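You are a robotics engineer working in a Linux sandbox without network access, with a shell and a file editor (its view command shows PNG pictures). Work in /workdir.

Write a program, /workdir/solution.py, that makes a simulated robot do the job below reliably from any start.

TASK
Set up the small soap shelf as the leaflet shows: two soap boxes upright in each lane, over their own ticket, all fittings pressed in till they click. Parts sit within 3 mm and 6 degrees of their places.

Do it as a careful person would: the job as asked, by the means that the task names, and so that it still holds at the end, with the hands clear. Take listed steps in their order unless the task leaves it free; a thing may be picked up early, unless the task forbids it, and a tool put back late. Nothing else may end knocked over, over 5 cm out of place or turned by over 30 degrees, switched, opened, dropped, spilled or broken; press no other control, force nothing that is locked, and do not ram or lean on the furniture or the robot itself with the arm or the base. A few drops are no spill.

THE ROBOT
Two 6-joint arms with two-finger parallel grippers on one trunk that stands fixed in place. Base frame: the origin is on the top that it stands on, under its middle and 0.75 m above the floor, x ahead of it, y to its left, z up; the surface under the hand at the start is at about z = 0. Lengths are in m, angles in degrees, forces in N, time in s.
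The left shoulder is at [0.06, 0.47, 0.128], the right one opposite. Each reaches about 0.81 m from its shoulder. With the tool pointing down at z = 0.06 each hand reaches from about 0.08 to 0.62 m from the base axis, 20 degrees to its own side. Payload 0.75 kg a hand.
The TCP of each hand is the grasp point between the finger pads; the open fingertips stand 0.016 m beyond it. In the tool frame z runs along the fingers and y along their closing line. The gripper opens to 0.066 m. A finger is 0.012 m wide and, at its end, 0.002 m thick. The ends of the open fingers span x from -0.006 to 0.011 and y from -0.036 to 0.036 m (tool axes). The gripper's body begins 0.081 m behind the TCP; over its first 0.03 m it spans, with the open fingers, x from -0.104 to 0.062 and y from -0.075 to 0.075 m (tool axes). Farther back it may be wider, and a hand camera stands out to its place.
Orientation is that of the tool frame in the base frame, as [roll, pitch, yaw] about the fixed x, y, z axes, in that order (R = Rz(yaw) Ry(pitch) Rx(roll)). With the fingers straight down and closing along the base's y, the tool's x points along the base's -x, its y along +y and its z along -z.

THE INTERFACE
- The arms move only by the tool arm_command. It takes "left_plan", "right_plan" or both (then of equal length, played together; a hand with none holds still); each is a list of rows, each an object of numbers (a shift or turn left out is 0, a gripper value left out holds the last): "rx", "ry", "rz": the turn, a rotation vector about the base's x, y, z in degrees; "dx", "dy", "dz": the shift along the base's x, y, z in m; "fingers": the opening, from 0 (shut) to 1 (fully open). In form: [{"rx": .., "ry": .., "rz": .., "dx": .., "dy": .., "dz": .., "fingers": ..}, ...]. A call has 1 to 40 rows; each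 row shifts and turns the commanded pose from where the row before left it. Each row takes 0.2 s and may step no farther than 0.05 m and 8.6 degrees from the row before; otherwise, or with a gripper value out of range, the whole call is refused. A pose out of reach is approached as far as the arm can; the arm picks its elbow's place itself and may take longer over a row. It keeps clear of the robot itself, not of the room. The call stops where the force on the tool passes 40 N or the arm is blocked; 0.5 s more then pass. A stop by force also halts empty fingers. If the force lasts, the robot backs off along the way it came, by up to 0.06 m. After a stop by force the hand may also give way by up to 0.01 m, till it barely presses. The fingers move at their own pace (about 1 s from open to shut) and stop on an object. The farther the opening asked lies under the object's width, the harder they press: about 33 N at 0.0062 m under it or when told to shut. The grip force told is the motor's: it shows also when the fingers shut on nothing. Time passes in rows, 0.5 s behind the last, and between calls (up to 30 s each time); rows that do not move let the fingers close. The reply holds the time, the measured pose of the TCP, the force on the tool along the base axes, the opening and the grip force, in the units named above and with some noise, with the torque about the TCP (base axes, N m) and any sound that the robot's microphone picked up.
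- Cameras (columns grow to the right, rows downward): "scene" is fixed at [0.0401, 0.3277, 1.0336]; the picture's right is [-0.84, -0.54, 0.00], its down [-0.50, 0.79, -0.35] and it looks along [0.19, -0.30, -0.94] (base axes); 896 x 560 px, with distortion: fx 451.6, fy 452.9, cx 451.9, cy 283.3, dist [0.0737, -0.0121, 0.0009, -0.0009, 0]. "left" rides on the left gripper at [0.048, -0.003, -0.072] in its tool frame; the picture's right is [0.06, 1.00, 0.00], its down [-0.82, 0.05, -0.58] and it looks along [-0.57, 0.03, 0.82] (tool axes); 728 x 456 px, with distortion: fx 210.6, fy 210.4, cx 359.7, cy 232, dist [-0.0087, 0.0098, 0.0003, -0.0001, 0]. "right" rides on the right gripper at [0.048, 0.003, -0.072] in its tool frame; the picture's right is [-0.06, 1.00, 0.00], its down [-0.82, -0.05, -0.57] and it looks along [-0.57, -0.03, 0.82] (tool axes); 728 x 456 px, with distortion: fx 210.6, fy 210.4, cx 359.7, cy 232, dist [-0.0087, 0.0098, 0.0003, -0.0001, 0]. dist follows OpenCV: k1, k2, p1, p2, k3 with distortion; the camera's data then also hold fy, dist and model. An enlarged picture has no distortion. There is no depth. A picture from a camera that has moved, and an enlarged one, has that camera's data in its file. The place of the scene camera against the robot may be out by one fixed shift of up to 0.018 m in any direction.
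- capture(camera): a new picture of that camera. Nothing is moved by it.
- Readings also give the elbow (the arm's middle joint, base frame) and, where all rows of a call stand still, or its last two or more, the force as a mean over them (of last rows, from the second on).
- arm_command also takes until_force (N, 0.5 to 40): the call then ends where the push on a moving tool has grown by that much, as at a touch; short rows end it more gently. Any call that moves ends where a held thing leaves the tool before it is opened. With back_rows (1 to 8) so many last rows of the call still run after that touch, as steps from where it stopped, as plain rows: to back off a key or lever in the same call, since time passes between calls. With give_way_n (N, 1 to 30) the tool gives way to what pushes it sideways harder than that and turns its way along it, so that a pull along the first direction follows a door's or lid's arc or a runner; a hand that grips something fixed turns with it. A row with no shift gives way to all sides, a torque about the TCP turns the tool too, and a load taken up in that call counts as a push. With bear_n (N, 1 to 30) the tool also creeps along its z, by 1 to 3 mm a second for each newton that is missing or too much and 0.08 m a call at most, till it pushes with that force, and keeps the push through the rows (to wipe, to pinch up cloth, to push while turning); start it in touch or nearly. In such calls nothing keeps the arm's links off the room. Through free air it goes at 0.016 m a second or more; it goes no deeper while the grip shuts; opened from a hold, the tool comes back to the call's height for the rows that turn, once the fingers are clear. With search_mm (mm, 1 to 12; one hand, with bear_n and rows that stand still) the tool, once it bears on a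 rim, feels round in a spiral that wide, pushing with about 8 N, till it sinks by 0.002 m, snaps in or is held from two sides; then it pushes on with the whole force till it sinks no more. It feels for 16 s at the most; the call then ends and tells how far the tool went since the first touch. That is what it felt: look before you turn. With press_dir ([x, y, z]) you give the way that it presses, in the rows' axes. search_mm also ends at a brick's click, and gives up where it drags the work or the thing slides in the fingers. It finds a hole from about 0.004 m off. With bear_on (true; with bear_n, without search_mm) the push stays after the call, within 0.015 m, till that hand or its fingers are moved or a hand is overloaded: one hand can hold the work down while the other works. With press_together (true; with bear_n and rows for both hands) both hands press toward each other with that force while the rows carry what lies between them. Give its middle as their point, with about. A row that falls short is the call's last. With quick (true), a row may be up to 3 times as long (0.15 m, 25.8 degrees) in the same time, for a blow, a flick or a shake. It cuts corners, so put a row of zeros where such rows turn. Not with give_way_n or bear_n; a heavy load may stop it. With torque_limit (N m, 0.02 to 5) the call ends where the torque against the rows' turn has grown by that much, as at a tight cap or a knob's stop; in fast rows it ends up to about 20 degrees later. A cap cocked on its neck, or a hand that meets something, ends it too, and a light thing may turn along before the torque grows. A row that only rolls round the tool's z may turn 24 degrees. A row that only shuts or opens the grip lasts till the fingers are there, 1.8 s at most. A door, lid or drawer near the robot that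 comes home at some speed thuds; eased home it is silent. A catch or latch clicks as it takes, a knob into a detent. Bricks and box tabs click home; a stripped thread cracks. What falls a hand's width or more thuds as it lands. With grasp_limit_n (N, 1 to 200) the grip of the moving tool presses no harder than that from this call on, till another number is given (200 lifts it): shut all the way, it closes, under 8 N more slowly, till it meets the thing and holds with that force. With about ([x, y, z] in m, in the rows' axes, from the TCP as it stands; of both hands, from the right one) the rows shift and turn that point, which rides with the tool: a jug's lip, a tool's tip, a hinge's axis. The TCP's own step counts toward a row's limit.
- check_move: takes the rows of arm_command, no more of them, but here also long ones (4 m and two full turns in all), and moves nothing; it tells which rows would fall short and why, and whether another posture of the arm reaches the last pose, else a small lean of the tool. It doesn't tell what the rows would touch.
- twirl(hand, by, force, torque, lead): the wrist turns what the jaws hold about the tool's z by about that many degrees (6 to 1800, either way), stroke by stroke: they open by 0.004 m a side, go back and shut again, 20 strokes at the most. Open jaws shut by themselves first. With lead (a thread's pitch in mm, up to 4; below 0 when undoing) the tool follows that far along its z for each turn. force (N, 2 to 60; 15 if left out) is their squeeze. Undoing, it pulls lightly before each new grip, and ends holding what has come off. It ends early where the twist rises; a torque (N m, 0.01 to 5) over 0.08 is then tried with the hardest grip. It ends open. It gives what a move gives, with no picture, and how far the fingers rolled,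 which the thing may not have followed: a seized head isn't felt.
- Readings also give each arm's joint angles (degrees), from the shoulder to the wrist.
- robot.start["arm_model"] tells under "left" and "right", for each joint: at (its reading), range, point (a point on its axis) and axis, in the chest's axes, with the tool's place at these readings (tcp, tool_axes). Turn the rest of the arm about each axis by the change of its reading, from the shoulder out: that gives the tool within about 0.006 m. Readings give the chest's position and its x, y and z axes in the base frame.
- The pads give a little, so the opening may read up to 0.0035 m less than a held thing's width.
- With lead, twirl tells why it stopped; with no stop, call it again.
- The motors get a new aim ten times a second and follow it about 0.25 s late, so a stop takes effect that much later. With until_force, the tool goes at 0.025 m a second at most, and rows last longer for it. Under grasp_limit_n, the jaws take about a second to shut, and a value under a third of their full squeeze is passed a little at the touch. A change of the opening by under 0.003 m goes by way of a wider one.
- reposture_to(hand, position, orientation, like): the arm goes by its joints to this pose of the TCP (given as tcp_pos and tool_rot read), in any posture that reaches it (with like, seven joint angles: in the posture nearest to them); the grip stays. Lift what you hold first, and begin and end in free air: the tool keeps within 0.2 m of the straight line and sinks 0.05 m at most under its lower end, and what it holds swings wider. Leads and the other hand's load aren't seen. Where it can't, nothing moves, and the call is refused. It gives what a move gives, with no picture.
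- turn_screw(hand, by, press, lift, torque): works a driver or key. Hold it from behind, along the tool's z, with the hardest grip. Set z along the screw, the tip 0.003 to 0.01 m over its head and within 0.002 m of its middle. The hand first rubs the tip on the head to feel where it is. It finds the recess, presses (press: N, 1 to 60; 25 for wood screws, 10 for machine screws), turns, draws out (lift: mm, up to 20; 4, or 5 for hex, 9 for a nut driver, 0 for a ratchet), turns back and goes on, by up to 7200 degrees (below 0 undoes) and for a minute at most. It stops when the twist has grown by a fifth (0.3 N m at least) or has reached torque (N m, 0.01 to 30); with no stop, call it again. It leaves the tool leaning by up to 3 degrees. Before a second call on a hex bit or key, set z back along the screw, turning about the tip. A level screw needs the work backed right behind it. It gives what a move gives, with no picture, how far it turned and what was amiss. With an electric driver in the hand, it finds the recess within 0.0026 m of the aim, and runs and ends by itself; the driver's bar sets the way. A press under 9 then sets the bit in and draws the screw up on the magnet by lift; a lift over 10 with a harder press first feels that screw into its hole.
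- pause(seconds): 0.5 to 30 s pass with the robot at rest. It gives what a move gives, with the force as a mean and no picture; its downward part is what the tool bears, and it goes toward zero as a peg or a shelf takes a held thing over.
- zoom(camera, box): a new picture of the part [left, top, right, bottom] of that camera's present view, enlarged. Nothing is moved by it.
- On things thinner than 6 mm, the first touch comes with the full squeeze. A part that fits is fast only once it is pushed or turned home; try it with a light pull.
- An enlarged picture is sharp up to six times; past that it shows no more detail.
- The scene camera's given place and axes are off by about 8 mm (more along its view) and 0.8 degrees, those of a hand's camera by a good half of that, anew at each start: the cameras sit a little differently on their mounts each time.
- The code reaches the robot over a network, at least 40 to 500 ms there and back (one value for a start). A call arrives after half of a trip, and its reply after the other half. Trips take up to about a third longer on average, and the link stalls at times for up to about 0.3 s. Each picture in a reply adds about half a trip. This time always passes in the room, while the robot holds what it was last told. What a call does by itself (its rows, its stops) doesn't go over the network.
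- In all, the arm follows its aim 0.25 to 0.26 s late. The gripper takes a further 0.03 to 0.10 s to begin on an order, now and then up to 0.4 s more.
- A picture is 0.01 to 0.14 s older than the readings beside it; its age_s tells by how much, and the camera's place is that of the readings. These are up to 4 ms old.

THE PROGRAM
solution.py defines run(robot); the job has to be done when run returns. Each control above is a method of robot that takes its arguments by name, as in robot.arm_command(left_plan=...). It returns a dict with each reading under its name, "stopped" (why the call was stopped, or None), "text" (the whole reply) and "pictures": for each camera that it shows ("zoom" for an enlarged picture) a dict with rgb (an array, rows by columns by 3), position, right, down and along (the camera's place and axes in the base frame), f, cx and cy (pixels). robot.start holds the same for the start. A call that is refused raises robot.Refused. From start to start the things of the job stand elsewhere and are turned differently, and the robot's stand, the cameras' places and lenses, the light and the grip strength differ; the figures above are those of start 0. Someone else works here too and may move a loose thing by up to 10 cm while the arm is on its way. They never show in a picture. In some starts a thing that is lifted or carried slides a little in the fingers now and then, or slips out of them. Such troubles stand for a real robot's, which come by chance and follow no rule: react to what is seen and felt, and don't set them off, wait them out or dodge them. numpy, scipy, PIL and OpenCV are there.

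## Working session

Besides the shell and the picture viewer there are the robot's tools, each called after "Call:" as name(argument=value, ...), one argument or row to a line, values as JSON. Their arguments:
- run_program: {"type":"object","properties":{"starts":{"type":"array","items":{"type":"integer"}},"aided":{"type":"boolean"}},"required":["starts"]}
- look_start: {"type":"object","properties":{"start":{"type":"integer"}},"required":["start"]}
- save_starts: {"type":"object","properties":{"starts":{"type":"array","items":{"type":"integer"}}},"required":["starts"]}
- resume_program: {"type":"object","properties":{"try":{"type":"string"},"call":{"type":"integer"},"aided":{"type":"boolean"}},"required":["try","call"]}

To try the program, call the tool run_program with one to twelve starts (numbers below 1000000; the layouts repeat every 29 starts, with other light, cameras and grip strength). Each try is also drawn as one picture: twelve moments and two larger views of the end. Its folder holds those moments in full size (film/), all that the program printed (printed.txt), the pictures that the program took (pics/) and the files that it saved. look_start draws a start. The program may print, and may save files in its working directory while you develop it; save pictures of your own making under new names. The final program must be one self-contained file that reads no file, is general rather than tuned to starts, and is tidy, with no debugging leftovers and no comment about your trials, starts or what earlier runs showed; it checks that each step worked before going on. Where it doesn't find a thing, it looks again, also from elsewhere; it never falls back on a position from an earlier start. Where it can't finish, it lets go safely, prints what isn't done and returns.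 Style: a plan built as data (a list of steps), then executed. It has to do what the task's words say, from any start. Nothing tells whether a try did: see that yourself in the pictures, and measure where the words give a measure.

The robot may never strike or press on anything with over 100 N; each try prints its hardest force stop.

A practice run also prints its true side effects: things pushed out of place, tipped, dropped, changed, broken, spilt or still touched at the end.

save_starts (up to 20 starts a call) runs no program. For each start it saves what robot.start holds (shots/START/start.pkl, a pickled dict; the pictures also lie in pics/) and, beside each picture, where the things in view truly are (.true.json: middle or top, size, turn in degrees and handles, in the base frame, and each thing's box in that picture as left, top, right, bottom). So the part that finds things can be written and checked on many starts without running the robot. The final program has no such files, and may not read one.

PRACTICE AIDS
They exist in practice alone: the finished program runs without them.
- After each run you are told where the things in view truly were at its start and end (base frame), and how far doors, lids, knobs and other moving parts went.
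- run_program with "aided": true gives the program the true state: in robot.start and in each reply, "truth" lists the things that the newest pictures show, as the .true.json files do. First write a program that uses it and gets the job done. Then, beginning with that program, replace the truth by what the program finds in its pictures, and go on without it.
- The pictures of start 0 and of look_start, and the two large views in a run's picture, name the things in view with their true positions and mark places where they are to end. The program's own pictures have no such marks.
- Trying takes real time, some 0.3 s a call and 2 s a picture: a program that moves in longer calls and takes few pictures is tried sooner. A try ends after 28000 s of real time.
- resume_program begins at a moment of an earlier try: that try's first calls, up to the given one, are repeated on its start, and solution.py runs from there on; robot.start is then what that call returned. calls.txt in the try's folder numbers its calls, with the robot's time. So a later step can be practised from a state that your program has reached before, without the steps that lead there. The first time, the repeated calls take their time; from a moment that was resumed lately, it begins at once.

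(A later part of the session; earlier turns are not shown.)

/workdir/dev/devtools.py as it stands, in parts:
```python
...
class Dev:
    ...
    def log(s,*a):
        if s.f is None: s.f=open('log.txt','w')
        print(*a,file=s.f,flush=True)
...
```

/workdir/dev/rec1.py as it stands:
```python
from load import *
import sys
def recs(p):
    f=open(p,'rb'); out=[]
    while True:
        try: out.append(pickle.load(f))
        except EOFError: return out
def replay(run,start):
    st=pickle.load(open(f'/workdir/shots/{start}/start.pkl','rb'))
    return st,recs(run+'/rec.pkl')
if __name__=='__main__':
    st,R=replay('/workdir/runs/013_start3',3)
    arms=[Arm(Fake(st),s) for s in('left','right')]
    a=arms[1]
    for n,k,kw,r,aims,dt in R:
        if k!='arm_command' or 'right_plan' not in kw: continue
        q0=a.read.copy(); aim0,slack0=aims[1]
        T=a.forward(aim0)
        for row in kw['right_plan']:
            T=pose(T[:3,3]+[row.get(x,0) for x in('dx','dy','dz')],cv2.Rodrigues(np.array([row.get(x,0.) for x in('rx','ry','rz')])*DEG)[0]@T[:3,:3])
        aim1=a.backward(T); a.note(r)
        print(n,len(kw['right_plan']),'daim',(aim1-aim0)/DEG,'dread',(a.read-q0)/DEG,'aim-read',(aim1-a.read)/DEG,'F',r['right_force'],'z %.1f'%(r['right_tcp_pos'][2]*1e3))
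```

```bash
cd /workdir/dev; cat > t55.py <<'E'
from w import *
# follow calls: miss and force, by parsing logs; pick stage and way stage apart from press
import re
R=[]
for f in sorted(glob.glob('../runs/01[789]_*/log.txt')+glob.glob('../runs/03*/log.txt')):
    stage=None; seq=[]
    for l in list(open(f))+['#']:
        m=re.match(r'\s+at \[(.*?)\] \[.*?\] F \[(.*?)\]',l)
        if m and 'released' not in l: seq.append([*map(float,m[1].split()),*map(float,m[2].split())]); continue
        if '>>' in l: continue
        if seq:
            if stage=='pick': R+=[(f,head,'pick',i,*s) for i,s in enumerate(seq)]
            else:
                n=3 if 'box' in head and 'final' in head else 2; w=1.3 if 'final' in head else 3
                for i,s in enumerate(seq):
                    R.append((f,head,'put',i,*s))
                    if np.hypot(*s[:2])<w and abs(s[2])<w+.8: n-=1
                    if n==0: break
        seq=[]
        if l.startswith('#'): head=l[:70]+(' final' if 'final' in l else '')
        stage='pick' if l.startswith('  seen') else 'put'
A=np.array([r[4:] for r in R]); print(len(A),np.percentile(A[:,2],[.1,1,50,99,99.9]),np.percentile(A[:,5],[.1,1,50,99,99.9]))
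for r in R:
    if (r[6]>2.5 and r[9]>4.5) or r[9]>7 or r[6]>5: print(r[0][8:-8],r[1][:62],*r[2:])
E
python3 t55.py
```

```text
2480 [-7.95 -4.02  0.3   5.52  7.7 ] [-4.3  -3.3   1.9  18.06 29.15]
017_start0 #7 call 197 t=430 the front fence at -84, -36 mm on the base l put 3 1.4 -1.1 -0.9 6.1 2.4 7.3
017_start0 #7 call 197 t=430 the front fence at -84, -36 mm on the base l put 4 1.4 -1.1 -1.0 0.3 2.4 11.8
017_start0 #7 call 197 t=430 the front fence at -84, -36 mm on the base l put 5 1.4 -0.6 -2.2 6.5 5.2 16.4
017_start0 #8 call 221 t=474 the front fence at 0, -36 mm on the base lef put 3 1.5 -0.5 0.5 4.3 1.7 12.1
017_start0 #8 call 221 t=474 the front fence at 0, -36 mm on the base lef put 4 1.2 -0.6 -0.3 6.0 3.4 17.9
017_start0 #9 call 243 t=518 the front fence at 84, -36 mm on the base le put 3 0.1 -0.8 -0.7 9.7 2.6 11.3
017_start0 #23 call 539 t=1023 the lavender ticket at -84, -64.7 mm on th put 3 0.2 -0.6 0.9 3.2 -0.2 9.6
017_start0 #24 call 564 t=1061 the olive ticket at 0, -64.7 mm on the bas put 2 0.5 -0.1 4.5 3.1 0.2 8.4
017_start0 #24 call 564 t=1061 the olive ticket at 0, -64.7 mm on the bas put 3 0.2 0.0 2.3 -1.0 1.2 12.7
017_start0 #24 call 564 t=1061 the olive ticket at 0, -64.7 mm on the bas put 4 0.6 -0.4 -0.7 -1.6 0.6 17.4
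017_start1 #16 call 394 t=690 the back stop at -84, 44.4 mm on the base l put 2 0.1 0.3 4.5 -0.0 2.2 11.6
017_start1 #16 call 394 t=690 the back stop at -84, 44.4 mm on the base l put 3 -0.7 -0.3 -0.6 2.9 5.2 14.3
017_start1 #17 call 416 t=798 the back stop at 0, 44.4 mm on the base lef put 2 -0.3 0.3 -1.2 5.3 4.3 11.5
017_start1 #20 call 473 t=871 the lavender ticket at -84, -64.7 mm on the put 2 -0.7 -0.8 4.0 -2.2 -0.7 7.8
017_start1 #20 call 473 t=871 the lavender ticket at -84, -64.7 mm on the put 3 -0.6 -0.7 1.9 -1.5 -0.8 10.6
017_start1 #21 call 498 t=908 the olive ticket at 0, -64.7 mm on the base put 0 -1.2 -0.4 5.5 -6.0 3.4 0.5
017_start1 #21 call 498 t=908 the olive ticket at 0, -64.7 mm on the base put 2 -1.4 0.1 5.2 -4.7 1.1 14.6
017_start1 #21 call 498 t=908 the olive ticket at 0, -64.7 mm on the base put 2 -0.0 -1.5 1.5 -3.7 1.0 8.3
017_start1 #21 call 498 t=908 the olive ticket at 0, -64.7 mm on the base put 0 -0.3 -1.8 -0.6 -3.4 1.4 11.3
017_start1 #22 call 533 t=957 the orange ticket at 84, -64.7 mm on the ba put 0 -0.0 -1.0 0.4 -3.9 -1.2 10.7
017_start1 #23 call 553 t=1019 the flag at 134, -65 mm on the base right  put 2 -2.6 1.7 7.7 -1.9 3.0 15.5
017_start1 #23 call 553 t=1019 the flag at 134, -65 mm on the base right  put 3 -2.4 1.5 7.6 -2.8 2.7 19.6
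017_start1 #23 call 553 t=1019 the flag at 134, -65 mm on the base right  put 4 -2.1 1.3 7.2 -2.5 0.3 21.9
017_start1 #23 call 553 t=1019 the flag at 134, -65 mm on the base right  put 5 -1.6 1.1 7.0 -4.1 1.3 29.1
017_start1 #23 call 553 t=1019 the flag at 134, -65 mm on the base right  put 6 -0.9 0.2 6.5 -3.2 0.7 27.3
017_start1 #23 call 553 t=1019 the flag at 134, -65 mm on the base right  put 7 -0.6 -0.5 5.9 -3.4 0.1 29.0
017_start1 #23 call 553 t=1019 the flag at 134, -65 mm on the base right  put 8 0.4 -1.6 4.5 -5.1 0.5 31.0
017_start1 #23 call 553 t=1019 the flag at 134, -65 mm on the base right  put 0 -0.1 -1.0 -1.2 -1.7 1.4 11.9
017_start2 #6 call 184 t=385 the front fence at 0, -36 mm on the base lef put 2 -0.0 -0.7 1.0 0.4 -2.8 8.3
017_start2 #7 call 204 t=421 the front fence at 84, -36 mm on the base le pick 0 0.2 1.8 5.6 4.5 -9.9 -0.5
017_start2 #8 call 224 t=458 the front fence at 84, -36 mm on the base le pick 0 -1.3 0.8 7.1 4.1 -10.7 -1.6
017_start2 #16 call 395 t=506 the back stop at -84, 44.4 mm on the base l put 3 -0.2 -0.1 -1.6 0.2 3.0 9.9
017_start2 #20 call 486 t=758 the olive ticket at 0, -64.7 mm on the base put 2 -0.3 -1.4 6.1 -6.2 -9.3 2.5
017_start2 #20 call 486 t=758 the olive ticket at 0, -64.7 mm on the base put 5 0.2 -1.2 3.7 -8.2 -15.5 8.7
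017_start2 #20 call 486 t=758 the olive ticket at 0, -64.7 mm on the base put 6 0.2 -1.3 3.3 -9.5 -15.8 10.7
017_start2 #20 call 486 t=758 the olive ticket at 0, -64.7 mm on the base put 7 0.4 -0.8 1.6 -11.1 -20.1 9.1
017_start2 #22 call 534 t=959 the flag at 134, -65 mm on the base right f put 2 0.5 -1.2 4.7 -4.9 -5.1 12.3
017_start4 #2 call 101 t=248 the divider at -42, 14 mm on the base left f put 2 0.8 0.7 4.4 -1.1 -0.4 9.7
017_start4 #2 call 101 t=248 the divider at -42, 14 mm on the base left f put 3 -0.2 -0.3 -0.9 2.4 3.8 10.5
017_start4 #4 call 144 t=320 the divider at 126, 14 mm on the base left f put 3 -0.3 -0.9 -1.0 6.3 6.1 15.5
017_start4 #8 call 226 t=485 the front fence at 84, -36 mm on the base le put 4 1.1 -0.8 -1.2 5.0 0.8 10.9
017_start4 #8 call 226 t=485 the front fence at 84, -36 mm on the base le put 5 1.6 -0.4 -2.0 9.2 4.6 13.0
017_start4 #22 call 523 t=918 the back stop at 84, 44.4 mm on the base ri put 3 -1.4 0.0 -0.8 -3.8 5.5 12.1
018_start5 #21 call 515 t=794 the lavender ticket at -84, -64.7 mm on the pick 2 -0.0 0.8 5.6 -2.1 -2.5 0.6
018_start5 #21 call 515 t=794 the lavender ticket at -84, -64.7 mm on the pick 4 1.4 1.5 7.1 -9.6 -9.0 -0.8
018_start6 #20 call 453 t=946 the back stop at 0, 44.4 mm on the base lef put 9 -0.4 -3.1 -2.2 8.4 6.7 12.8
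018_start7 #25 call 543 t=1130 the back stop at 84, 44.4 mm on the base l put 2 1.9 -0.2 7.0 -11.3 -2.3 -2.4
018_start7 #25 call 543 t=1130 the back stop at 84, 44.4 mm on the base l put 6 0.4 0.9 6.3 12.6 1.0 3.1
019_start16 #3 call 121 t=261 the divider at 42, 14 mm on the base left fi put 3 0.5 -2.0 -2.6 6.8 0.4 7.5
019_start16 #8 call 213 t=424 the front fence at 84, -36 mm on the base le put 6 0.8 -0.4 7.0 0.7 1.9 14.6
019_start16 #11 call 275 t=533 the olive box at 0, -18.6 mm on the base ri put 6 -0.7 -0.2 3.3 -1.8 1.0 7.4
019_start16 #11 call 275 t=533 the olive box at 0, -18.6 mm on the base ri put 7 -0.5 -0.3 3.2 -7.1 4.5 14.3
019_start16 #11 call 275 t=533 the olive box at 0, -18.6 mm on the base ri put 8 -0.6 -0.4 3.2 0.3 -1.8 13.7
019_start16 #11 call 275 t=533 the olive box at 0, -18.6 mm on the base ri put 9 -0.4 -0.3 3.3 -1.7 1.7 6.3
019_start17 #9 call 226 t=454 the front fence at 84, -36 mm on the base le put 0 -1.3 0.7 6.4 7.6 5.7 0.2
019_start17 #9 call 226 t=454 the front fence at 84, -36 mm on the base le put 0 1.2 -0.2 11.0 5.7 4.0 0.1
019_start17 #9 call 226 t=454 the front fence at 84, -36 mm on the base le put 7 1.9 0.5 6.2 3.4 3.1 11.9
019_start17 #9 call 226 t=454 the front fence at 84, -36 mm on the base le put 8 0.9 0.0 3.3 5.3 3.0 12.3
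019_start17 #9 call 226 t=454 the front fence at 84, -36 mm on the base le put 9 0.4 0.0 3.1 2.1 -0.8 16.3
019_start17 #9 call 226 t=454 the front fence at 84, -36 mm on the base le put 10 -0.4 0.2 2.8 7.8 3.1 20.0
019_start17 #9 call 226 t=454 the front fence at 84, -36 mm on the base le put 11 -1.6 0.1 2.6 14.5 5.7 24.3
019_start17 #9 call 226 t=454 the front fence at 84, -36 mm on the base le put 12 -3.9 -0.2 -1.1 15.1 6.5 19.1
019_start17 #9 call 226 t=454 the front fence at 84, -36 mm on the base le put 13 -3.4 -0.2 -1.4 8.6 5.6 13.5
019_start17 #12 call 301 t=553 the olive box at 0, -18.6 mm on the base ri put 11 -0.0 -0.6 3.1 -10.4 7.1 5.8
019_start17 #12 call 301 t=553 the olive box at 0, -18.6 mm on the base ri put 12 0.5 -1.0 2.8 -8.7 6.1 5.7
019_start17 #12 call 301 t=553 the olive box at 0, -18.6 mm on the base ri put 13 0.6 -1.0 2.8 -6.3 5.5 6.5
019_start17 #25 call 578 t=980 the back stop at 84, 44.4 mm on the base ri put 5 -0.7 -0.3 5.9 -7.9 6.7 4.1
019_start17 #25 call 578 t=980 the back stop at 84, 44.4 mm on the base ri put 6 -0.2 -0.9 5.5 -5.8 6.5 2.1
019_start17 #25 call 578 t=980 the back stop at 84, 44.4 mm on the base ri put 9 1.7 -2.3 0.2 -9.0 16.3 11.5
019_start17 #27 call 619 t=1186 the olive ticket at 0, -64.7 mm on the bas put 0 -1.9 1.2 6.6 -9.7 4.5 0.5
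019_start9 #17 call 384 t=866 the orange box at 84, 13.5 mm on the base l pick 0 0.6 -1.9 6.2 -11.0 -2.3 -1.7
019_start9 #17 call 384 t=866 the orange box at 84, 13.5 mm on the base l put 9 0.4 1.1 0.2 0.5 4.7 7.5
019_start9 #25 call 534 t=822 the flag at 134, -65 mm on the base right f put 5 -2.1 0.6 5.4 9.0 -5.0 3.3
019_start9 #25 call 534 t=822 the flag at 134, -65 mm on the base right f put 6 -1.7 1.1 4.9 1.0 1.5 12.3
019_start9 #25 call 534 t=822 the flag at 134, -65 mm on the base right f put 7 -0.5 0.4 -0.4 -3.0 0.7 8.5
030_start10 #3 call 116 t=248 the divider at 42, 14 mm on the base left fi put 6 -0.3 -0.2 2.0 -1.1 0.9 7.1
030_start11 #1 call 81 t=141 the divider at -126, 14 mm on the base left f put 2 0.3 1.1 4.0 -0.5 -0.3 8.1
030_start11 #1 call 81 t=141 the divider at -126, 14 mm on the base left f put 3 -0.7 0.5 -0.7 1.6 1.9 15.5
030_start11 #10 call 243 t=495 the front fence at 84, -36 mm on the base l put 3 0.4 1.3 4.0 1.2 1.1 14.7
030_start11 #10 call 243 t=495 the front fence at 84, -36 mm on the base l put 4 -1.0 0.9 -0.2 -0.3 -0.6 11.4
030_start11 #10 call 243 t=495 the front fence at 84, -36 mm on the base l put 5 -1.1 0.8 -0.3 -3.0 -3.4 13.5
030_start11 #10 call 243 t=495 the front fence at 84, -36 mm on the base l put 6 -1.2 1.1 -0.7 -0.0 -2.4 15.8
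030_start11 #10 call 243 t=495 the front fence at 84, -36 mm on the base l put 7 -1.1 0.8 -1.3 7.7 2.6 19.0
030_start11 #10 call 243 t=495 the front fence at 84, -36 mm on the base l put 8 -0.9 0.7 -1.4 7.2 3.1 12.4
030_start11 #14 call 329 t=654 the orange box at 84, -18.6 mm on the base  put 5 0.9 -0.5 -0.3 2.2 -2.8 7.8
030_start12 #9 call 216 t=426 the lavender box at -84, -18.6 mm on the bas put 3 0.2 2.3 7.7 -1.1 0.2 10.8
030_start12 #9 call 216 t=426 the lavender box at -84, -18.6 mm on the bas put 4 -1.3 2.3 4.6 -4.4 0.8 13.2
030_start12 #9 call 216 t=426 the lavender box at -84, -18.6 mm on the bas put 5 -3.2 2.4 -0.2 -10.0 1.3 10.9
030_start12 #9 call 216 t=426 the lavender box at -84, -18.6 mm on the bas put 6 -2.7 2.6 -0.6 -11.5 -3.1 8.7
030_start12 #9 call 216 t=426 the lavender box at -84, -18.6 mm on the bas put 7 -2.9 4.0 5.9 -8.5 2.3 18.3
030_start12 #9 call 216 t=426 the lavender box at -84, -18.6 mm on the bas put 8 -2.6 3.8 5.5 -9.7 1.5 19.6
030_start12 #9 call 216 t=426 the lavender box at -84, -18.6 mm on the bas put 9 -2.3 3.5 5.0 -11.5 1.6 22.2
030_start12 #9 call 216 t=426 the lavender box at -84, -18.6 mm on the bas put 10 -1.9 3.3 4.6 -17.5 -2.0 21.8
030_start12 #9 call 216 t=426 the lavender box at -84, -18.6 mm on the bas put 1 -0.7 -0.5 5.3 0.0 -0.2 8.5
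030_start12 #9 call 216 t=426 the lavender box at -84, -18.6 mm on the bas put 2 -1.7 0.3 2.8 -3.0 -3.0 9.2
030_start12 #9 call 216 t=426 the lavender box at -84, -18.6 mm on the bas put 3 -1.8 0.4 2.2 -3.3 -2.6 10.7
030_start12 #9 call 216 t=426 the lavender box at -84, -18.6 mm on the bas put 4 -2.1 0.5 0.8 -4.5 -2.6 10.3
030_start12 #9 call 216 t=426 the lavender box at -84, -18.6 mm on the bas put 5 -2.1 3.9 5.6 -4.6 0.9 22.8
030_start12 #9 call 216 t=426 the lavender box at -84, -18.6 mm on the bas put 6 -1.8 4.1 5.3 -4.9 1.3 22.7
030_start12 #9 call 216 t=426 the lavender box at -84, -18.6 mm on the bas put 7 -1.6 4.5 5.2 -4.2 4.2 26.6
030_start12 #9 call 216 t=426 the lavender box at -84, -18.6 mm on the bas put 8 -1.3 4.4 4.8 -4.9 3.5 28.2
030_start12 #9 call 216 t=426 the lavender box at -84, -18.6 mm on the bas put 1 1.5 -0.2 5.5 4.9 -0.0 21.1
030_start12 #9 call 216 t=426 the lavender box at -84, -18.6 mm on the bas put 2 2.2 0.5 4.5 7.4 0.8 27.8
030_start12 #9 call 216 t=426 the lavender box at -84, -18.6 mm on the bas put 3 2.7 0.9 3.8 7.9 3.1 29.2
030_start12 #9 call 216 t=426 the lavender box at -84, -18.6 mm on the bas put 4 -1.2 0.3 -5.4 6.2 2.8 23.7
030_start12 #9 call 216 t=426 the lavender box at -84, -18.6 mm on the bas put 5 -1.3 0.1 -5.4 5.0 3.1 26.0
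030_start12 #9 call 216 t=426 the lavender box at -84, -18.6 mm on the bas put 6 -1.4 0.1 -5.4 2.7 1.5 25.4
030_start12 #14 call 347 t=538 the lavender box at -84, 13.5 mm on the bas put 3 -0.0 0.5 0.7 1.3 2.7 9.0
030_start12 #22 call 551 t=944 the lavender ticket at -84, -64.7 mm on the put 1 1.2 0.4 3.5 0.9 -0.6 11.0
030_start12 #22 call 551 t=944 the lavender ticket at -84, -64.7 mm on the put 2 1.4 0.6 3.1 1.4 1.2 15.1
030_start12 #22 call 551 t=944 the lavender ticket at -84, -64.7 mm on the put 3 1.4 0.7 2.4 2.0 0.8 18.0
030_start12 #22 call 551 t=944 the lavender ticket at -84, -64.7 mm on the put 4 1.4 0.6 2.5 1.8 1.4 16.0
030_start12 #22 call 551 t=944 the lavender ticket at -84, -64.7 mm on the put 5 1.9 1.4 11.1 -1.7 -2.6 30.8
030_start13 #3 call 117 t=254 the divider at 42, 14 mm on the base left fi put 0 0.7 -0.4 6.3 10.2 4.7 0.1
030_start13 #3 call 117 t=254 the divider at 42, 14 mm on the base left fi put 5 1.8 1.5 5.1 -4.2 -1.9 -2.5
030_start13 #3 call 117 t=254 the divider at 42, 14 mm on the base left fi put 0 0.9 -0.1 5.4 8.3 4.2 0.8
030_start13 #19 call 473 t=727 the back stop at 84, 44.4 mm on the base ri put 9 0.3 -0.4 4.8 -3.8 2.7 6.0
030_start13 #19 call 473 t=727 the back stop at 84, 44.4 mm on the base ri put 12 0.9 -1.2 0.0 -7.2 6.1 7.2
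```

```bash
cd /workdir; ls; wc -l src/*; ls runs | tail -20; cat solution.py
```

```text
dev
final.py
pics
runs
shots
solution.py
src
start0
    7 src/0_head.txt
  225 src/a_geometry.py
  183 src/b_parts.py
  274 src/c_vision.py
  228 src/d_arm.py
   72 src/e_base.py
  202 src/f_find.py
  133 src/g_world.py
  376 src/h_plan.py
  414 src/i_job.py
 2114 total
018_start6
018_start7
019_start16
019_start17
019_start8
019_start9
020_start9
021_start9
022_start9
023_start9
024_start9
025_start9
026_start9
027_start16
028_start8
029_start8
030_start10
030_start11
030_start12
030_start13
import sys; sys.path.insert(0,'/workdir/dev')
from devtools import *
def run(robot):
    init=Job.__init__
    def spy(s,r): init(s,r); DEV.job=s
    Job.__init__=spy
    core.run(Counted(robot)); print('cpu',round(time.process_time()))
```

```bash
cd /workdir; cat src/0_head.txt src/a_geometry.py src/b_parts.py
```

```text
"""Sets up the small soap shelf as the leaflet shows.

PLAN lists the steps. The hand cameras find the base, which also calibrates the arms, and then the
parts. Each part is taken by whichever hand suits it, by way of a stop on the table where need be,
and is measured again in the fingers above its place. A fitting counts once it has clicked, a box
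once it is seen to stand in its lane. After any trouble the hand gets clear, looks and tries again.
"""
import copy
import functools
import itertools
import math
import re
from dataclasses import dataclass

import cv2
import numpy as np
from scipy.ndimage import label
from scipy.optimize import least_squares
from scipy.spatial import ConvexHull, cKDTree
from scipy.spatial.transform import Rotation

MM = 1e-3
DEG = np.pi / 180


# ---------------------------------------------------------------- poses (4 x 4 matrices)

def pose(position=(0, 0, 0), rotation=None):
    out = np.eye(4)
    out[:3, 3] = position
    if rotation is not None:
        out[:3, :3] = rotation
    return out


def rot_x(a):
    return np.array([[1, 0, 0], [0, np.cos(a), -np.sin(a)], [0, np.sin(a), np.cos(a)]])


def rot_y(a):
    return np.array([[np.cos(a), 0, np.sin(a)], [0, 1, 0], [-np.sin(a), 0, np.cos(a)]])


def rot_z(a):
    return np.array([[np.cos(a), -np.sin(a), 0], [np.sin(a), np.cos(a), 0], [0, 0, 1]])


def flat(x, y, yaw=0.0, z=0.0):
    return pose((x, y, z), rot_z(yaw))


def inverse(p):
    return pose(-p[:3, :3].T @ p[:3, 3], p[:3, :3].T)


def apply(p, points):
    return np.asarray(points) @ p[:3, :3].T + p[:3, 3]


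def from_twist(t):
    """The pose that shifts by t[:3] and turns by the rotation vector t[3:]."""
    return pose(t[:3], cv2.Rodrigues(np.array(t[3:], float))[0])


def to_twist(p):
    return np.concatenate([p[:3, 3], rotation_vector(p[:3, :3])])


def rotation_vector(r):
    axis = np.array([r[2, 1] - r[1, 2], r[0, 2] - r[2, 0], r[1, 0] - r[0, 1]]) / 2
    sine, cosine = math.sqrt(axis @ axis), (r[0, 0] + r[1, 1] + r[2, 2] - 1) / 2
    if cosine < -0.9:
        return Rotation.from_matrix(r).as_rotvec()
    return axis * math.atan2(sine, cosine) / max(sine, 1e-15)


def turn_between(a, b):
    """The rotation vector, in the common frame, that turns pose a into pose b."""
    return rotation_vector(b[:3, :3] @ a[:3, :3].T)


def between(a, b, share):
    return a @ from_twist(to_twist(inverse(a) @ b) * share)


def yaw_of(p):
    return np.arctan2(p[1, 0], p[0, 0])


def wrap(a):
    return (a + np.pi) % (2 * np.pi) - np.pi


def unit(v):
    return v / np.maximum(np.linalg.norm(v, axis=-1, keepdims=True), 1e-12)


def shifted(p, shift):
    return pose(p[:3, 3] + shift, p[:3, :3])


def raised(p, height):
    return shifted(p, (0, 0, height))


def apart(a, b):
    """Distance and angle between two poses."""
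    t = to_twist(inverse(a) @ b)
    return np.linalg.norm(t[:3]), np.linalg.norm(t[3:])


# ---------------------------------------------------------------- solids

class Solid:
    """The convex hull of some corners (mm), with edges rounded by a radius (mm)."""

    def __init__(self, corners, rounding=0.0):
        self.corners = np.array(corners, float) * MM
        self.rounding = rounding * MM
        hull = ConvexHull(self.corners)
        _, first, face = np.unique(np.round(hull.equations * [1, 1, 1, 100], 4) + 0.0, axis=0,
                                   return_index=True, return_inverse=True)
        face = face.ravel()
        self.normals, self.offsets = hull.equations[first, :3], hull.equations[first, 3]
        self.edges = []
        for i, others in enumerate(hull.neighbors):
            for k, j in enumerate(others):
                if j > i and face[i] != face[j]:
                    a, b = self.corners[np.delete(hull.simplices[i], k)]
                    self.edges.append((a, b, self.normals[face[i]], self.normals[face[j]]))

    def distance(self, points):
        """A lower bound of each point's distance from the solid; negative inside."""
        return (points @ self.normals.T + self.offsets).max(-1)

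    def entry(self, origin, rays, grow=0.0):
        """How far along each ray (in lengths of it) the solid begins; inf for a miss."""
        rate = rays @ self.normals.T
        rate = np.where(np.abs(rate) < 1e-12, 1e-12, rate)
        at = -(self.normals @ origin + self.offsets - grow) / rate
        enter = np.where(rate < 0, at, -np.inf).max(1)
        leave = np.where(rate > 0, at, np.inf).min(1)
        return np.where((enter < leave) & (leave > 0), enter, np.inf)


def block(xs, ys, zs, rounding=0.0):
    return Solid(list(itertools.product(xs, ys, zs)), rounding)


def prism(profile, span, axis, rounding=0.0):
    """A profile in the two other axes, drawn along one axis."""
    return Solid([np.insert(np.array(p, float), axis, s) for p in profile for s in span], rounding)


def arc(centre, radius, begin, end, count):
    a = np.linspace(begin, end, count) * DEG
    return [tuple(p) for p in np.c_[np.cos(a), np.sin(a)] * radius + centre]


def both(half):
    return -half, half


class Shape:
    """A rigid thing made of solids."""

    def __init__(self, solids, spacing=1.5 * MM):
        self.solids = solids
        self.corners = np.vstack([s.corners for s in solids])
        self.middle = (self.corners.min(0) + self.corners.max(0)) / 2
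        self.half = self.corners.max(0) - self.middle
        self.radius = np.linalg.norm(self.corners - self.middle, axis=1).max()
        samples = []
        for solid in solids:
            for a, b, na, nb in solid.edges:
                count = int(np.linalg.norm(b - a) / spacing + 0.5)
                for k in range(count):
                    samples.append(np.r_[a + (b - a) * (k + 0.5) / count, unit(b - a), na, nb,
                                         solid.rounding])
        self.samples = np.array(samples)
        self.points = np.vstack([self.corners, self.samples[:, :3]])

    def distance(self, points):
        return np.min([s.distance(points) for s in self.solids], axis=0)

    def nearest(self, points, far):
        """The distance of the nearest of some points, up to far."""
        near = points[(np.abs(points - self.middle) < self.half + far).all(1)]
        return min(self.distance(near).min(), far) if len(near) else far

    def entry(self, origin, rays, grow=0.0):
        return np.min([s.entry(origin, rays, grow) for s in self.solids], axis=0)

    def rests(self):
        """The poses in which it can lie on the table, the upright one first."""
        low, high = self.corners.min(0), self.corners.max(0)
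        cells = np.stack(np.meshgrid(*(np.arange(a + MM / 2, b, MM) for a, b in zip(low, high))), -1)
        cells = cells.reshape(-1, 3)
        centre = cells[self.distance(cells) < 0].mean(0)
        hull, found = Solid(self.corners / MM), []
        for down, offset in sorted(zip(hull.normals, hull.offsets), key=lambda face: face[0][2]):
            height = -offset - down @ centre
            across = unit(np.cross(down, np.eye(3)[np.abs(down).argmin()]))
            axes = np.array([across, np.cross(across, down), -down])
            foot = centre + down * height + np.array(arc((0, 0), 0.2 * height, 0, 315, 8)) @ axes[:2]
            if hull.distance(foot).max() < 0.05 * MM:
                found.append(pose(-axes @ (centre + down * height), axes) if found else np.eye(4))
        return found

    def outline(self, eye):
        """Points on the silhouette seen from eye, and the outward direction at each."""
        sight = eye - self.samples[:, :3]
        rim = (self.samples[:, 6:9] * sight).sum(1) * (self.samples[:, 9:12] * sight).sum(1) < 0
        point, along, na, nb, rounding = np.split(self.samples[rim], (3, 6, 9, 12), axis=1)
        out = unit(np.cross(along, sight[rim]))
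        out *= np.sign((out * (na + nb)).sum(1))[:, None]
        point = point + rounding * (out - (na + nb) / (1 + (na * nb).sum(1))[:, None])
        shown = self.entry(eye, point - eye) > 1 - 2.5 * MM / np.linalg.norm(point - eye, axis=1)
        keep = shown & np.isinf(self.entry(eye, point + out * 0.9 * MM - eye))
        return point[keep], out[keep]


def gap(first, second, far=0.03):
    """About how far apart two placed shapes are, up to far; negative where they overlap."""
    least = far
    for (shape, placed), (other, where) in ((first, second), (second, first)):
        relative = inverse(where) @ placed
        if np.linalg.norm(apply(relative, shape.middle) - other.middle) > shape.radius + other.radius + far:
            break
        least = min(least, other.nearest(apply(relative, shape.points), far))
    return least
# ---------------------------------------------------------------- the kit (mm)
# Each part has its origin under its middle and its front toward -y; so has the base.

@dataclass(frozen=True)
class Grip:
    axis: int               # of the part, along which the fingers close
    tips: tuple             # where the middle between the fingertips goes
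    width: float            # of the part there
    opening: float          # of the fingers on the way in
    cost: float = 0.0
    along: tuple = (0, 0, -1)       # how the fingers point, give or take a tilt

    @property
    def least(self):
        """The opening under which shut fingers are empty."""
        return self.width - min(4, 0.8 * self.width)


@dataclass(frozen=True, eq=False)
class Kind:
    name: str
    colour: str
    count: int
    shape: Shape
    grips: list
    two_faced: bool         # whether it is the same after half a turn

    def traces(self, eye):
        return [(*self.shape.outline(eye), self.colour)]

    @property
    def height(self):
        return self.shape.corners[:, 2].max() / MM

    def rests(self):
        """The ways in which it can lie that look different."""
        found = []
        for rest in self.shape.rests:
            up = rest[2, :3]
            twins = [up * (-1, -1, 1)] * self.two_faced + [-up] * (len(self.shape.corners) == 8)
            if not any(np.allclose(twin, other[2, :3], atol=0.01) for twin in twins for other in found):
                found.append(rest)
        return found


@dataclass(eq=False)
class Thing:
    kind: Kind
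    pose: np.ndarray
    fitted: bool = False    # whether it is in its place on the shelf

    @property
    def body(self):
        return self.kind.shape, self.pose

    @property
    def middle(self):
        return apply(self.pose, self.kind.shape.middle)

    @property
    def upright(self):
        return self.pose[2, 2] > 0.99


ROUND = 0.6
LANES = {"lavender": -84, "olive": 0, "orange": 84}
DIVIDER = Kind(
    "divider", "white", 4,
    Shape([block(both(7), both(58), (0, 7), ROUND),
           prism([(-58, 6), (58, 6)] + arc((48, 36), 10, 0, 90, 4) + arc((-48, 36), 10, 90, 180, 4),
                 both(1.5), 0, ROUND)]),
    [Grip(0, (0, y, 18), 3, 22, abs(y) / 30) for y in (0, -15, 15, -30, 30)], True)
FENCE = Kind(
    "front fence", "blue", 3,
    Shape([block(both(26), both(7), (0, 7), ROUND), block(both(34), both(1.5), (7, 27), ROUND)]),
    [Grip(1, (x, 0, 11), 3, 22, abs(x) / 15) for x in (0, -12, 12)], True)
STOP = Kind(
    "back stop", "red", 3,
    Shape([block(both(22), both(14), (0, 7), ROUND), block(both(22), (-14, -11), (6, 56), ROUND),
           prism([(-12, 6), (14, 6), (14, 40), (-12, 53)], both(2), 0, ROUND)]),
    [Grip(0, (0, 7.5, 29), 4, 20), Grip(0, (0, 9, 37), 4, 20, 0.5), Grip(1, (0, 0, 26), 28, 46, 1.5),
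     Grip(1, (-14, -12.5, 40), 3, 22, 1.5), Grip(1, (14, -12.5, 40), 3, 22, 1.5)], False)
FLAG = Kind(
    "flag", "yellow", 1,
    Shape([block(both(10), both(10), (0, 18), ROUND), block(both(3.9), both(3), (17, 64), ROUND),
           prism(arc((0, 82.5), 21.6, 0, 340, 18), both(1.5), 1)]),
    [Grip(1, (0, 0, 36), 6, 24), Grip(1, (0, 0, 50), 6, 24, 0.4), Grip(1, (0, 0, 72), 3, 22, 1.2)], True)
BOXES = {colour: Kind(
    colour + " box", colour, 2, Shape([block(both(37.8), both(14.8), (0, 51.9), ROUND)]),
    [*(Grip(1, (x, 0, z), 30, 46, abs(x) / 12 + (z - 30) / 20) for x in (0, -12, 12) for z in (30, 38)),
     *(Grip(1, (x, 0, 40), 30, 38, 4 + abs(x) / 14) for x in (0, -28, 28)),
     Grip(1, (0, 0, 22), 30, 46, 0, (0, 0, 1)),
     *(Grip(2, (0, 0, 26), 52, 66, 0, (0, y, 0)) for y in (-1, 1))], True) for colour in LANES}
TICKETS = {colour: Kind(
    colour + " ticket", colour, 1,
    Shape([prism([(-8, 0), (8, 0), (8, 31), (3, 31), (-8, 9)], both(27), 0, ROUND)]),
    [Grip(0, (0, 1, 12), 54, 66), *(Grip(1, (x, 0, 5), 16, 32, 2) for x in (0, -15, 15))], False) for colour in LANES}
KINDS = [*BOXES.values(), DIVIDER, FLAG, STOP, FENCE, *TICKETS.values()]

FLOOR, SEAT, DECK, CHAMFER = 13, 14, 21, 2.5
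PLATE = Shape([block(both(152), both(82), (FLOOR, DECK))], spacing=4 * MM)
BASE = Shape([block(both(156), both(86), (0, FLOOR)), *PLATE.solids], spacing=4 * MM)


# ---------------------------------------------------------------- the plan, as the leaflet shows it

@dataclass(frozen=True, eq=False)
class Step:
    kind: Kind
    place: tuple            # of the part in the base's frame
    slot: tuple             # width and length of the slot that it clicks into, if any
    way: list               # poses that lead it there, in the frame of that place
    release: float = None   # by how much the fingers open, if not as wide as they came

    @property
    def seat(self):
        return pose(np.array(self.place) * MM)

    def opening(self, grip):
        return grip.width + self.release if self.release else grip.opening

    def __str__(self):
        return f"the {self.kind.name} at {self.place[0]}, {self.place[1]} mm on the base"


def way(*stops):
    return [pose(np.array((0, back, up)) * MM) for back, up in stops]


# There is no room for a finger between two boxes: the rear one goes in leaning back on its heel.
ON_HEEL = pose((0, 15 * MM, 0), rot_x(-12 * DEG)) @ pose((0, -15 * MM, 0))
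FROM_ABOVE = way((0, 52), (-0.4, 20), (-0.4, 11), (-0.4, 0))
FROM_BEHIND = way((9, 66), (8, 22), (-0.5, 11), (0, 0))
INTO_LANE = way((3, 60), (2, 44), (1.5, 28), (0.5, 10), (0, 0))
LEANING = [ON_HEEL @ stop for stop in way((0, 62), (0, 46), (0, 28), (0, 10), (0, 0))]

PLAN = [
    *(Step(DIVIDER, (u, 14, SEAT), (15, 117), FROM_ABOVE) for u in (-126, -42, 42, 126)),
    *(Step(FENCE, (u, -36, SEAT), (53, 15), FROM_ABOVE) for u in LANES.values()),
    *(Step(BOXES[colour], (u, -18.6, DECK), None, INTO_LANE, 8) for colour, u in LANES.items()),
    *(Step(BOXES[colour], (u, 13.5, DECK), None, LEANING, 4) for colour, u in LANES.items()),
    *(Step(STOP, (u, 44.4, SEAT), (45, 29), FROM_BEHIND, 10) for u in LANES.values()),
    *(Step(TICKETS[colour], (u, -64.7, SEAT), (55, 16.2), FROM_ABOVE) for colour, u in LANES.items()),
    Step(FLAG, (134, -65, SEAT), (21, 21), FROM_ABOVE, 10),
]
SLOTS = [step.place[:2] + step.slot for step in PLAN if step.slot]


# ---------------------------------------------------------------- how the base looks

def slot_outline(slot, eye):
    """The border of what an eye sees of a slot's light floor."""
    middle, half, eye = np.array(slot[:2]), np.array(slot[2:]) / 2, eye / MM
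    sides = {}
    for axis, sign in itertools.product((0, 1), (-1, 1)):
        edges = [(middle[axis] + sign * (half[axis] + more), z)
                 for more, z in ((0, FLOOR), (0, DECK - CHAMFER), (CHAMFER, DECK))]
        shade = [eye[axis] + (at - eye[axis]) * (eye[2] - FLOOR) / (eye[2] - z) for at, z in edges]
        inner = int(np.argmin(np.array(shade) * sign))
        sides[axis, sign] = (*edges[inner], shade[inner])
    spans = [(sides[axis, -1][2], sides[axis, 1][2]) for axis in (0, 1)]
    if min(high - low for low, high in spans) < 4:
        return np.zeros((0, 3)), np.zeros((0, 3))
    points, outs = [], []
    for (axis, sign), (at, z, _) in sides.items():
        low, high = spans[1 - axis]
        run = np.linspace(low + 2, high - 2, int((high - low) / 3.5) + 1)
        point = np.full((len(run), 3), float(z))
        point[:, axis] = at
        point[:, 1 - axis] = eye[1 - axis] + (run - eye[1 - axis]) * (eye[2] - z) / (eye[2] - FLOOR)
        out = unit(np.cross(np.eye(3)[1 - axis], eye - point))
        points.append(point * MM)
        outs.append(out * np.sign(out[:, axis:axis + 1] * sign))
    return np.vstack(points), np.vstack(outs)


def base_traces(slots):
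    """The outlines of the base's dark plate and of these empty slots."""
    def traces(eye):
        point, out = PLATE.outline(eye)
        return [(point, -out, "bright")] + [(*slot_outline(slot, eye), "bright") for slot in slots]
    return traces
```

```bash
cd /workdir; cat src/d_arm.py
```

```text
# ---------------------------------------------------------------- an arm

class Trouble(Exception):
    """Something did not go as it should; the step is tried again."""


class NoWay(Trouble):
    """A move cannot be made, and was not begun."""


SHOULDER = np.array([0.06, 0.47, 0.128])
UPPER_ARM, FOREARM, HAND = np.array([0.05955, 0, 0.3]), 0.3, 0.1997
TOOL_AXES = rot_y(np.pi / 2)
LOWEST = np.array([-25, -45, 26, -100, 15, -168]) * DEG
HIGHEST = np.array([140, 66, 165, 100, 120, 168]) * DEG
STIFFNESS = np.array([43, 265, 227, 10, 37, 10])                  # N m per radian
FULL_OPENING, FINGERTIP = 66, 16                                  # mm
TIPS = np.array([3.75, 0, FINGERTIP]) * MM                        # their middle, in the tool's frame
PARKED = np.array([12, -8, 84, 0, 104, 0]) * DEG
BODY = [block(both(26), both(76), (-116, -81)), block((26, 64), both(12), (-98, -70)),
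        block((-104, -26), both(32), (-150, -81)), block(both(38), both(38), (-235, -116))]


def finger(opening, side, grow=0.0):
    sections = ((FINGERTIP + grow, -1.5, 9, 0, 2), (-34, -18.5, 20, 4, 23), (-56, -27, 24, 6, 29),
                (-81, -22, 18, 8, 29))
    return Solid([(x, side * (opening / 2 + y), z) for z, back, front, inner, outer in sections
                  for x in (back - grow, front + grow) for y in (inner - grow, outer + grow)])


@functools.lru_cache(None)
def fingers(opening, grow=0.0):
    return Shape([finger(opening, side, grow) for side in (-1, 1)], spacing=4 * MM)


@functools.lru_cache(None)
def gripper(opening):
    return Shape(fingers(opening).solids + BODY, spacing=5 * MM)


def pointing_down(yaw, tilt=0.0, lean=0.0):
    """Tool axes with the camera facing yaw, and the fingers tilted that way and leant aside."""
    return rot_z(yaw) @ rot_y(-tilt) @ rot_x(lean) @ np.diag([-1.0, 1, -1])


def dead_band(q):
    """The motor aims at which weight and friction leave an arm at rest: their middle and half range."""
    lever = UPPER_ARM[2] * math.sin(q[1] + 0.2) + FOREARM * math.sin(q[1] + q[2])
    return (q - np.array([0, 3.8 * lever, 0, 0, 0, 0]) * DEG,
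            np.array([0.15, 0.23 + 1.8 * lever, 0.42, 0.1, 0.18, 0.13]) * DEG)


class Arm:
    """Joint angles here are true ones: the readings plus the offsets that calibration finds."""

    def __init__(self, robot, side):
        self.robot, self.side = robot, side
        self.sign = 1 if side == "right" else -1
        self.shoulder = SHOULDER * [1, -self.sign, 1]
        self.given_mount = pose(rotation=rot_z(0.06 * self.sign)) @ pose(
            (0.0476, 0, -0.0723), rot_z(np.pi / 2) @ rot_x(-35.1 * DEG))
        self.mount, self.offsets = self.given_mount, np.zeros(6)
        self.gains = np.ones(3)
        self.clicks = []            # what it has heard: "snap" as a fitting takes, "pop" as one lets go
        self.looked = []            # the postures in which it has taken a look round
        self.note(robot.start)
        self.aim = dead_band(self.read)[0]

    # kinematics

    def elbow(self, q):
        """The elbow's axis, and the corner where the upper arm bends towards it."""
        turn = rot_z(self.sign * q[0]) @ rot_y(q[1])
        return self.shoulder + turn @ UPPER_ARM, self.shoulder + turn[:, 2] * UPPER_ARM[2]

    def forward(self, q):
        turn = rot_z(self.sign * q[0]) @ rot_y(q[1])
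        elbow = self.shoulder + turn @ UPPER_ARM
        turn = turn @ rot_y(q[2] - np.pi / 2)
        wrist = elbow + turn[:, 0] * FOREARM
        turn = turn @ rot_x(self.sign * q[3]) @ rot_y(q[4]) @ rot_x(self.sign * q[5])
        return pose(wrist + turn[:, 0] * HAND, turn @ TOOL_AXES)

    def backward(self, tool):
        axes = tool[:3, :3] @ TOOL_AXES.T
        x, y, z = tool[:3, 3] - axes[:, 0] * HAND - self.shoulder
        upper, bend = math.hypot(*UPPER_ARM[::2]), math.atan2(*UPPER_ARM[::2])
        far = min(max(math.sqrt(x * x + y * y + z * z), 0.02), upper + FOREARM - 1e-9)
        shoulder = (math.atan2(math.hypot(x, y), z) - bend
                    - math.acos((upper ** 2 + far ** 2 - FOREARM ** 2) / (2 * upper * far)))
        elbow = bend + math.acos((far ** 2 - upper ** 2 - FOREARM ** 2) / (2 * upper * FOREARM))
        waist = math.atan2(y, x)
        m = (rot_z(waist) @ rot_y(shoulder + elbow - np.pi / 2)).T @ axes
        return np.array([self.sign * waist, shoulder, elbow, self.sign * math.atan2(m[1, 0], -m[2, 0]),
                         math.acos(min(m[0, 0], 1)), self.sign * math.atan2(m[0, 1], m[0, 2])])

    def spare(self, q):
        """How far a posture is from the nearest joint limit; below zero beyond it."""
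        read = q - self.offsets
        return min((read - LOWEST).min(), (HIGHEST - read).min())

    def posture(self, tool):
        q = self.backward(tool)
        if self.spare(q) < -5 * DEG:
            raise Trouble(f"out of the {self.side} arm's reach")
        return q

    def jacobian(self, q):
        here = self.forward(q)
        moved = [self.forward(q + step) for step in np.eye(6) * 1e-5]
        return np.array([np.r_[m[:3, 3] - here[:3, 3], turn_between(here, m)] for m in moved]).T / 1e-5

    def sparing(self, q, shoulder):
        """A posture with the shoulder left at an angle, if a slight tilt of the fingers makes up for it."""
        axis = rot_z(self.sign * q[0])[:, 1]
        rates = np.linalg.solve(self.jacobian(q), np.r_[np.cross(self.forward(q)[:3, 2] * 0.02, axis), axis])
        return q + rates * (shoulder - q[1]) / rates[1] if abs(shoulder - q[1]) < abs(rates[1]) * DEG else q

    # readings

    def note(self, reply):
        self.reply = reply
        turn = Rotation.from_euler("xyz", reply[self.side + "_tool_rot"], degrees=True)
        self.read = self.backward(pose(reply[self.side + "_tcp_pos"], turn.as_matrix()))
        self.force = np.array(reply[self.side + "_force"])
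        self.opening = reply[self.side + "_gripper_width"] / MM
        self.clicks += re.findall("snap|pop", reply.get("text", "").partition("heard:")[2])

    @property
    def clicked(self):
        return self.clicks[-1:] == ["snap"]

    @property
    def joints(self):
        return self.read + self.offsets

    @property
    def tool(self):
        return self.forward(self.joints)

    def look(self):
        view = View(self.robot.capture(camera=self.side)["pictures"][self.side], self.gains)
        view.read = self.read = self.backward(view.pose @ inverse(self.given_mount))
        view.arm, view.opening = self, self.opening
        self.locate(view)
        return view

    def locate(self, view):
        """Give a picture its true pose, and blind it where the fingers are."""
        view.tool = self.forward(view.read + self.offsets)
        view.pose = view.tool @ self.mount
        grow = 5.0 if self.mount is self.given_mount else 1.5
        view.blind = view.empty | (view.paint([(fingers(round(view.opening), grow), view.tool)]) > 0)

    # moves

    def rows(self, aims, pace):
        rows, last = [], self.forward(self.aim)
        for begin, end in zip([self.aim] + aims, aims):
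            for count in itertools.count(max(1, int(np.abs(end - begin).max() / (12 * DEG)))):
                poses = [last] + [self.forward(begin + (end - begin) * (k + 1) / count)
                                  for k in range(count)]
                steps = np.array([np.r_[b[:3, 3] - a[:3, 3], turn_between(a, b) / DEG]
                                  for a, b in zip(poses, poses[1:])])
                if (np.linalg.norm(steps[:, :3], axis=1).max() <= pace
                        and np.linalg.norm(steps[:, 3:], axis=1).max() <= 8.4):
                    break
            rows += [dict(zip(("dx", "dy", "dz", "rx", "ry", "rz"), map(float, s))) for s in steps]
            last = poses[-1]
        return rows

    def command(self, rows):
        for first in range(0, len(rows), 40):
            self.note(self.robot.arm_command(**{self.side + "_plan": rows[first:first + 40]}))
            if self.reply["stopped"]:
                self.aim = self.read
                raise Trouble(self.reply["stopped"].partition(";")[0])

    def go(self, path, opening=None, pace=0.04, touching=False):
        """Move through some postures, aiming each joint as far beyond them as its friction needs."""
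        at, aims = self.read, []
        middle, half = dead_band(at)
        slack = np.clip((self.aim - middle) / half, -1, 1)
        for q in path:
            shoulder = at[1] + self.offsets[1]
            if (q[1] - shoulder) * slack[1] < 0:
                q = self.sparing(q, shoulder)
            step = q - self.offsets - at
            moves = np.abs(step) > 0.08 * DEG
            at, slack = at + step * moves, np.where(moves, np.sign(step), slack)
            middle, half = dead_band(at)
            aims.append(middle + half * slack)
        rows = self.rows(aims, pace) + [{"dz": 0.0}] * (3 if pace > 0.03 else 1)
        if opening is not None:
            rows[0]["fingers"] = opening / FULL_OPENING
        self.command(rows)
        self.aim = aims[-1] if touching else aims[-1] + 0.6 * (self.read - at)

    def push(self, force):
        """Aim deeper against something, so that the force on it grows straight down."""
        aim = self.aim - self.jacobian(self.joints)[2] * force / STIFFNESS
        self.command(self.rows([aim], 0.004))
        self.aim = aim

    def relax(self, force=0.0):
        """Stop pushing, but for a little force straight down, without moving."""
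        middle, half = dead_band(self.read)
        aim = np.clip(self.aim, middle - half, middle + half) - self.jacobian(self.joints)[2] * force / STIFFNESS
        self.command(self.rows([aim], 0.01))
        self.aim = aim

    def release(self, opening):
        """Open the fingers just as the last of the push fades."""
        aim = dead_band(self.read)[0]
        self.command(self.rows([aim], 0.04) + [{"fingers": opening / FULL_OPENING}])
        self.aim = aim

    def line(self, *goals, start=None):
        """The postures along straight lines through some tool poses."""
        path, last = [], self.tool if start is None else start
        for goal in goals:
            count = int(apart(last, goal)[0] / 0.02) + 1
            path += [self.posture(between(last, goal, (k + 1) / count)) for k in range(count)]
            last = goal
        return path

    def set_fingers(self, opening):
        self.command([{"fingers": opening / FULL_OPENING}])
```

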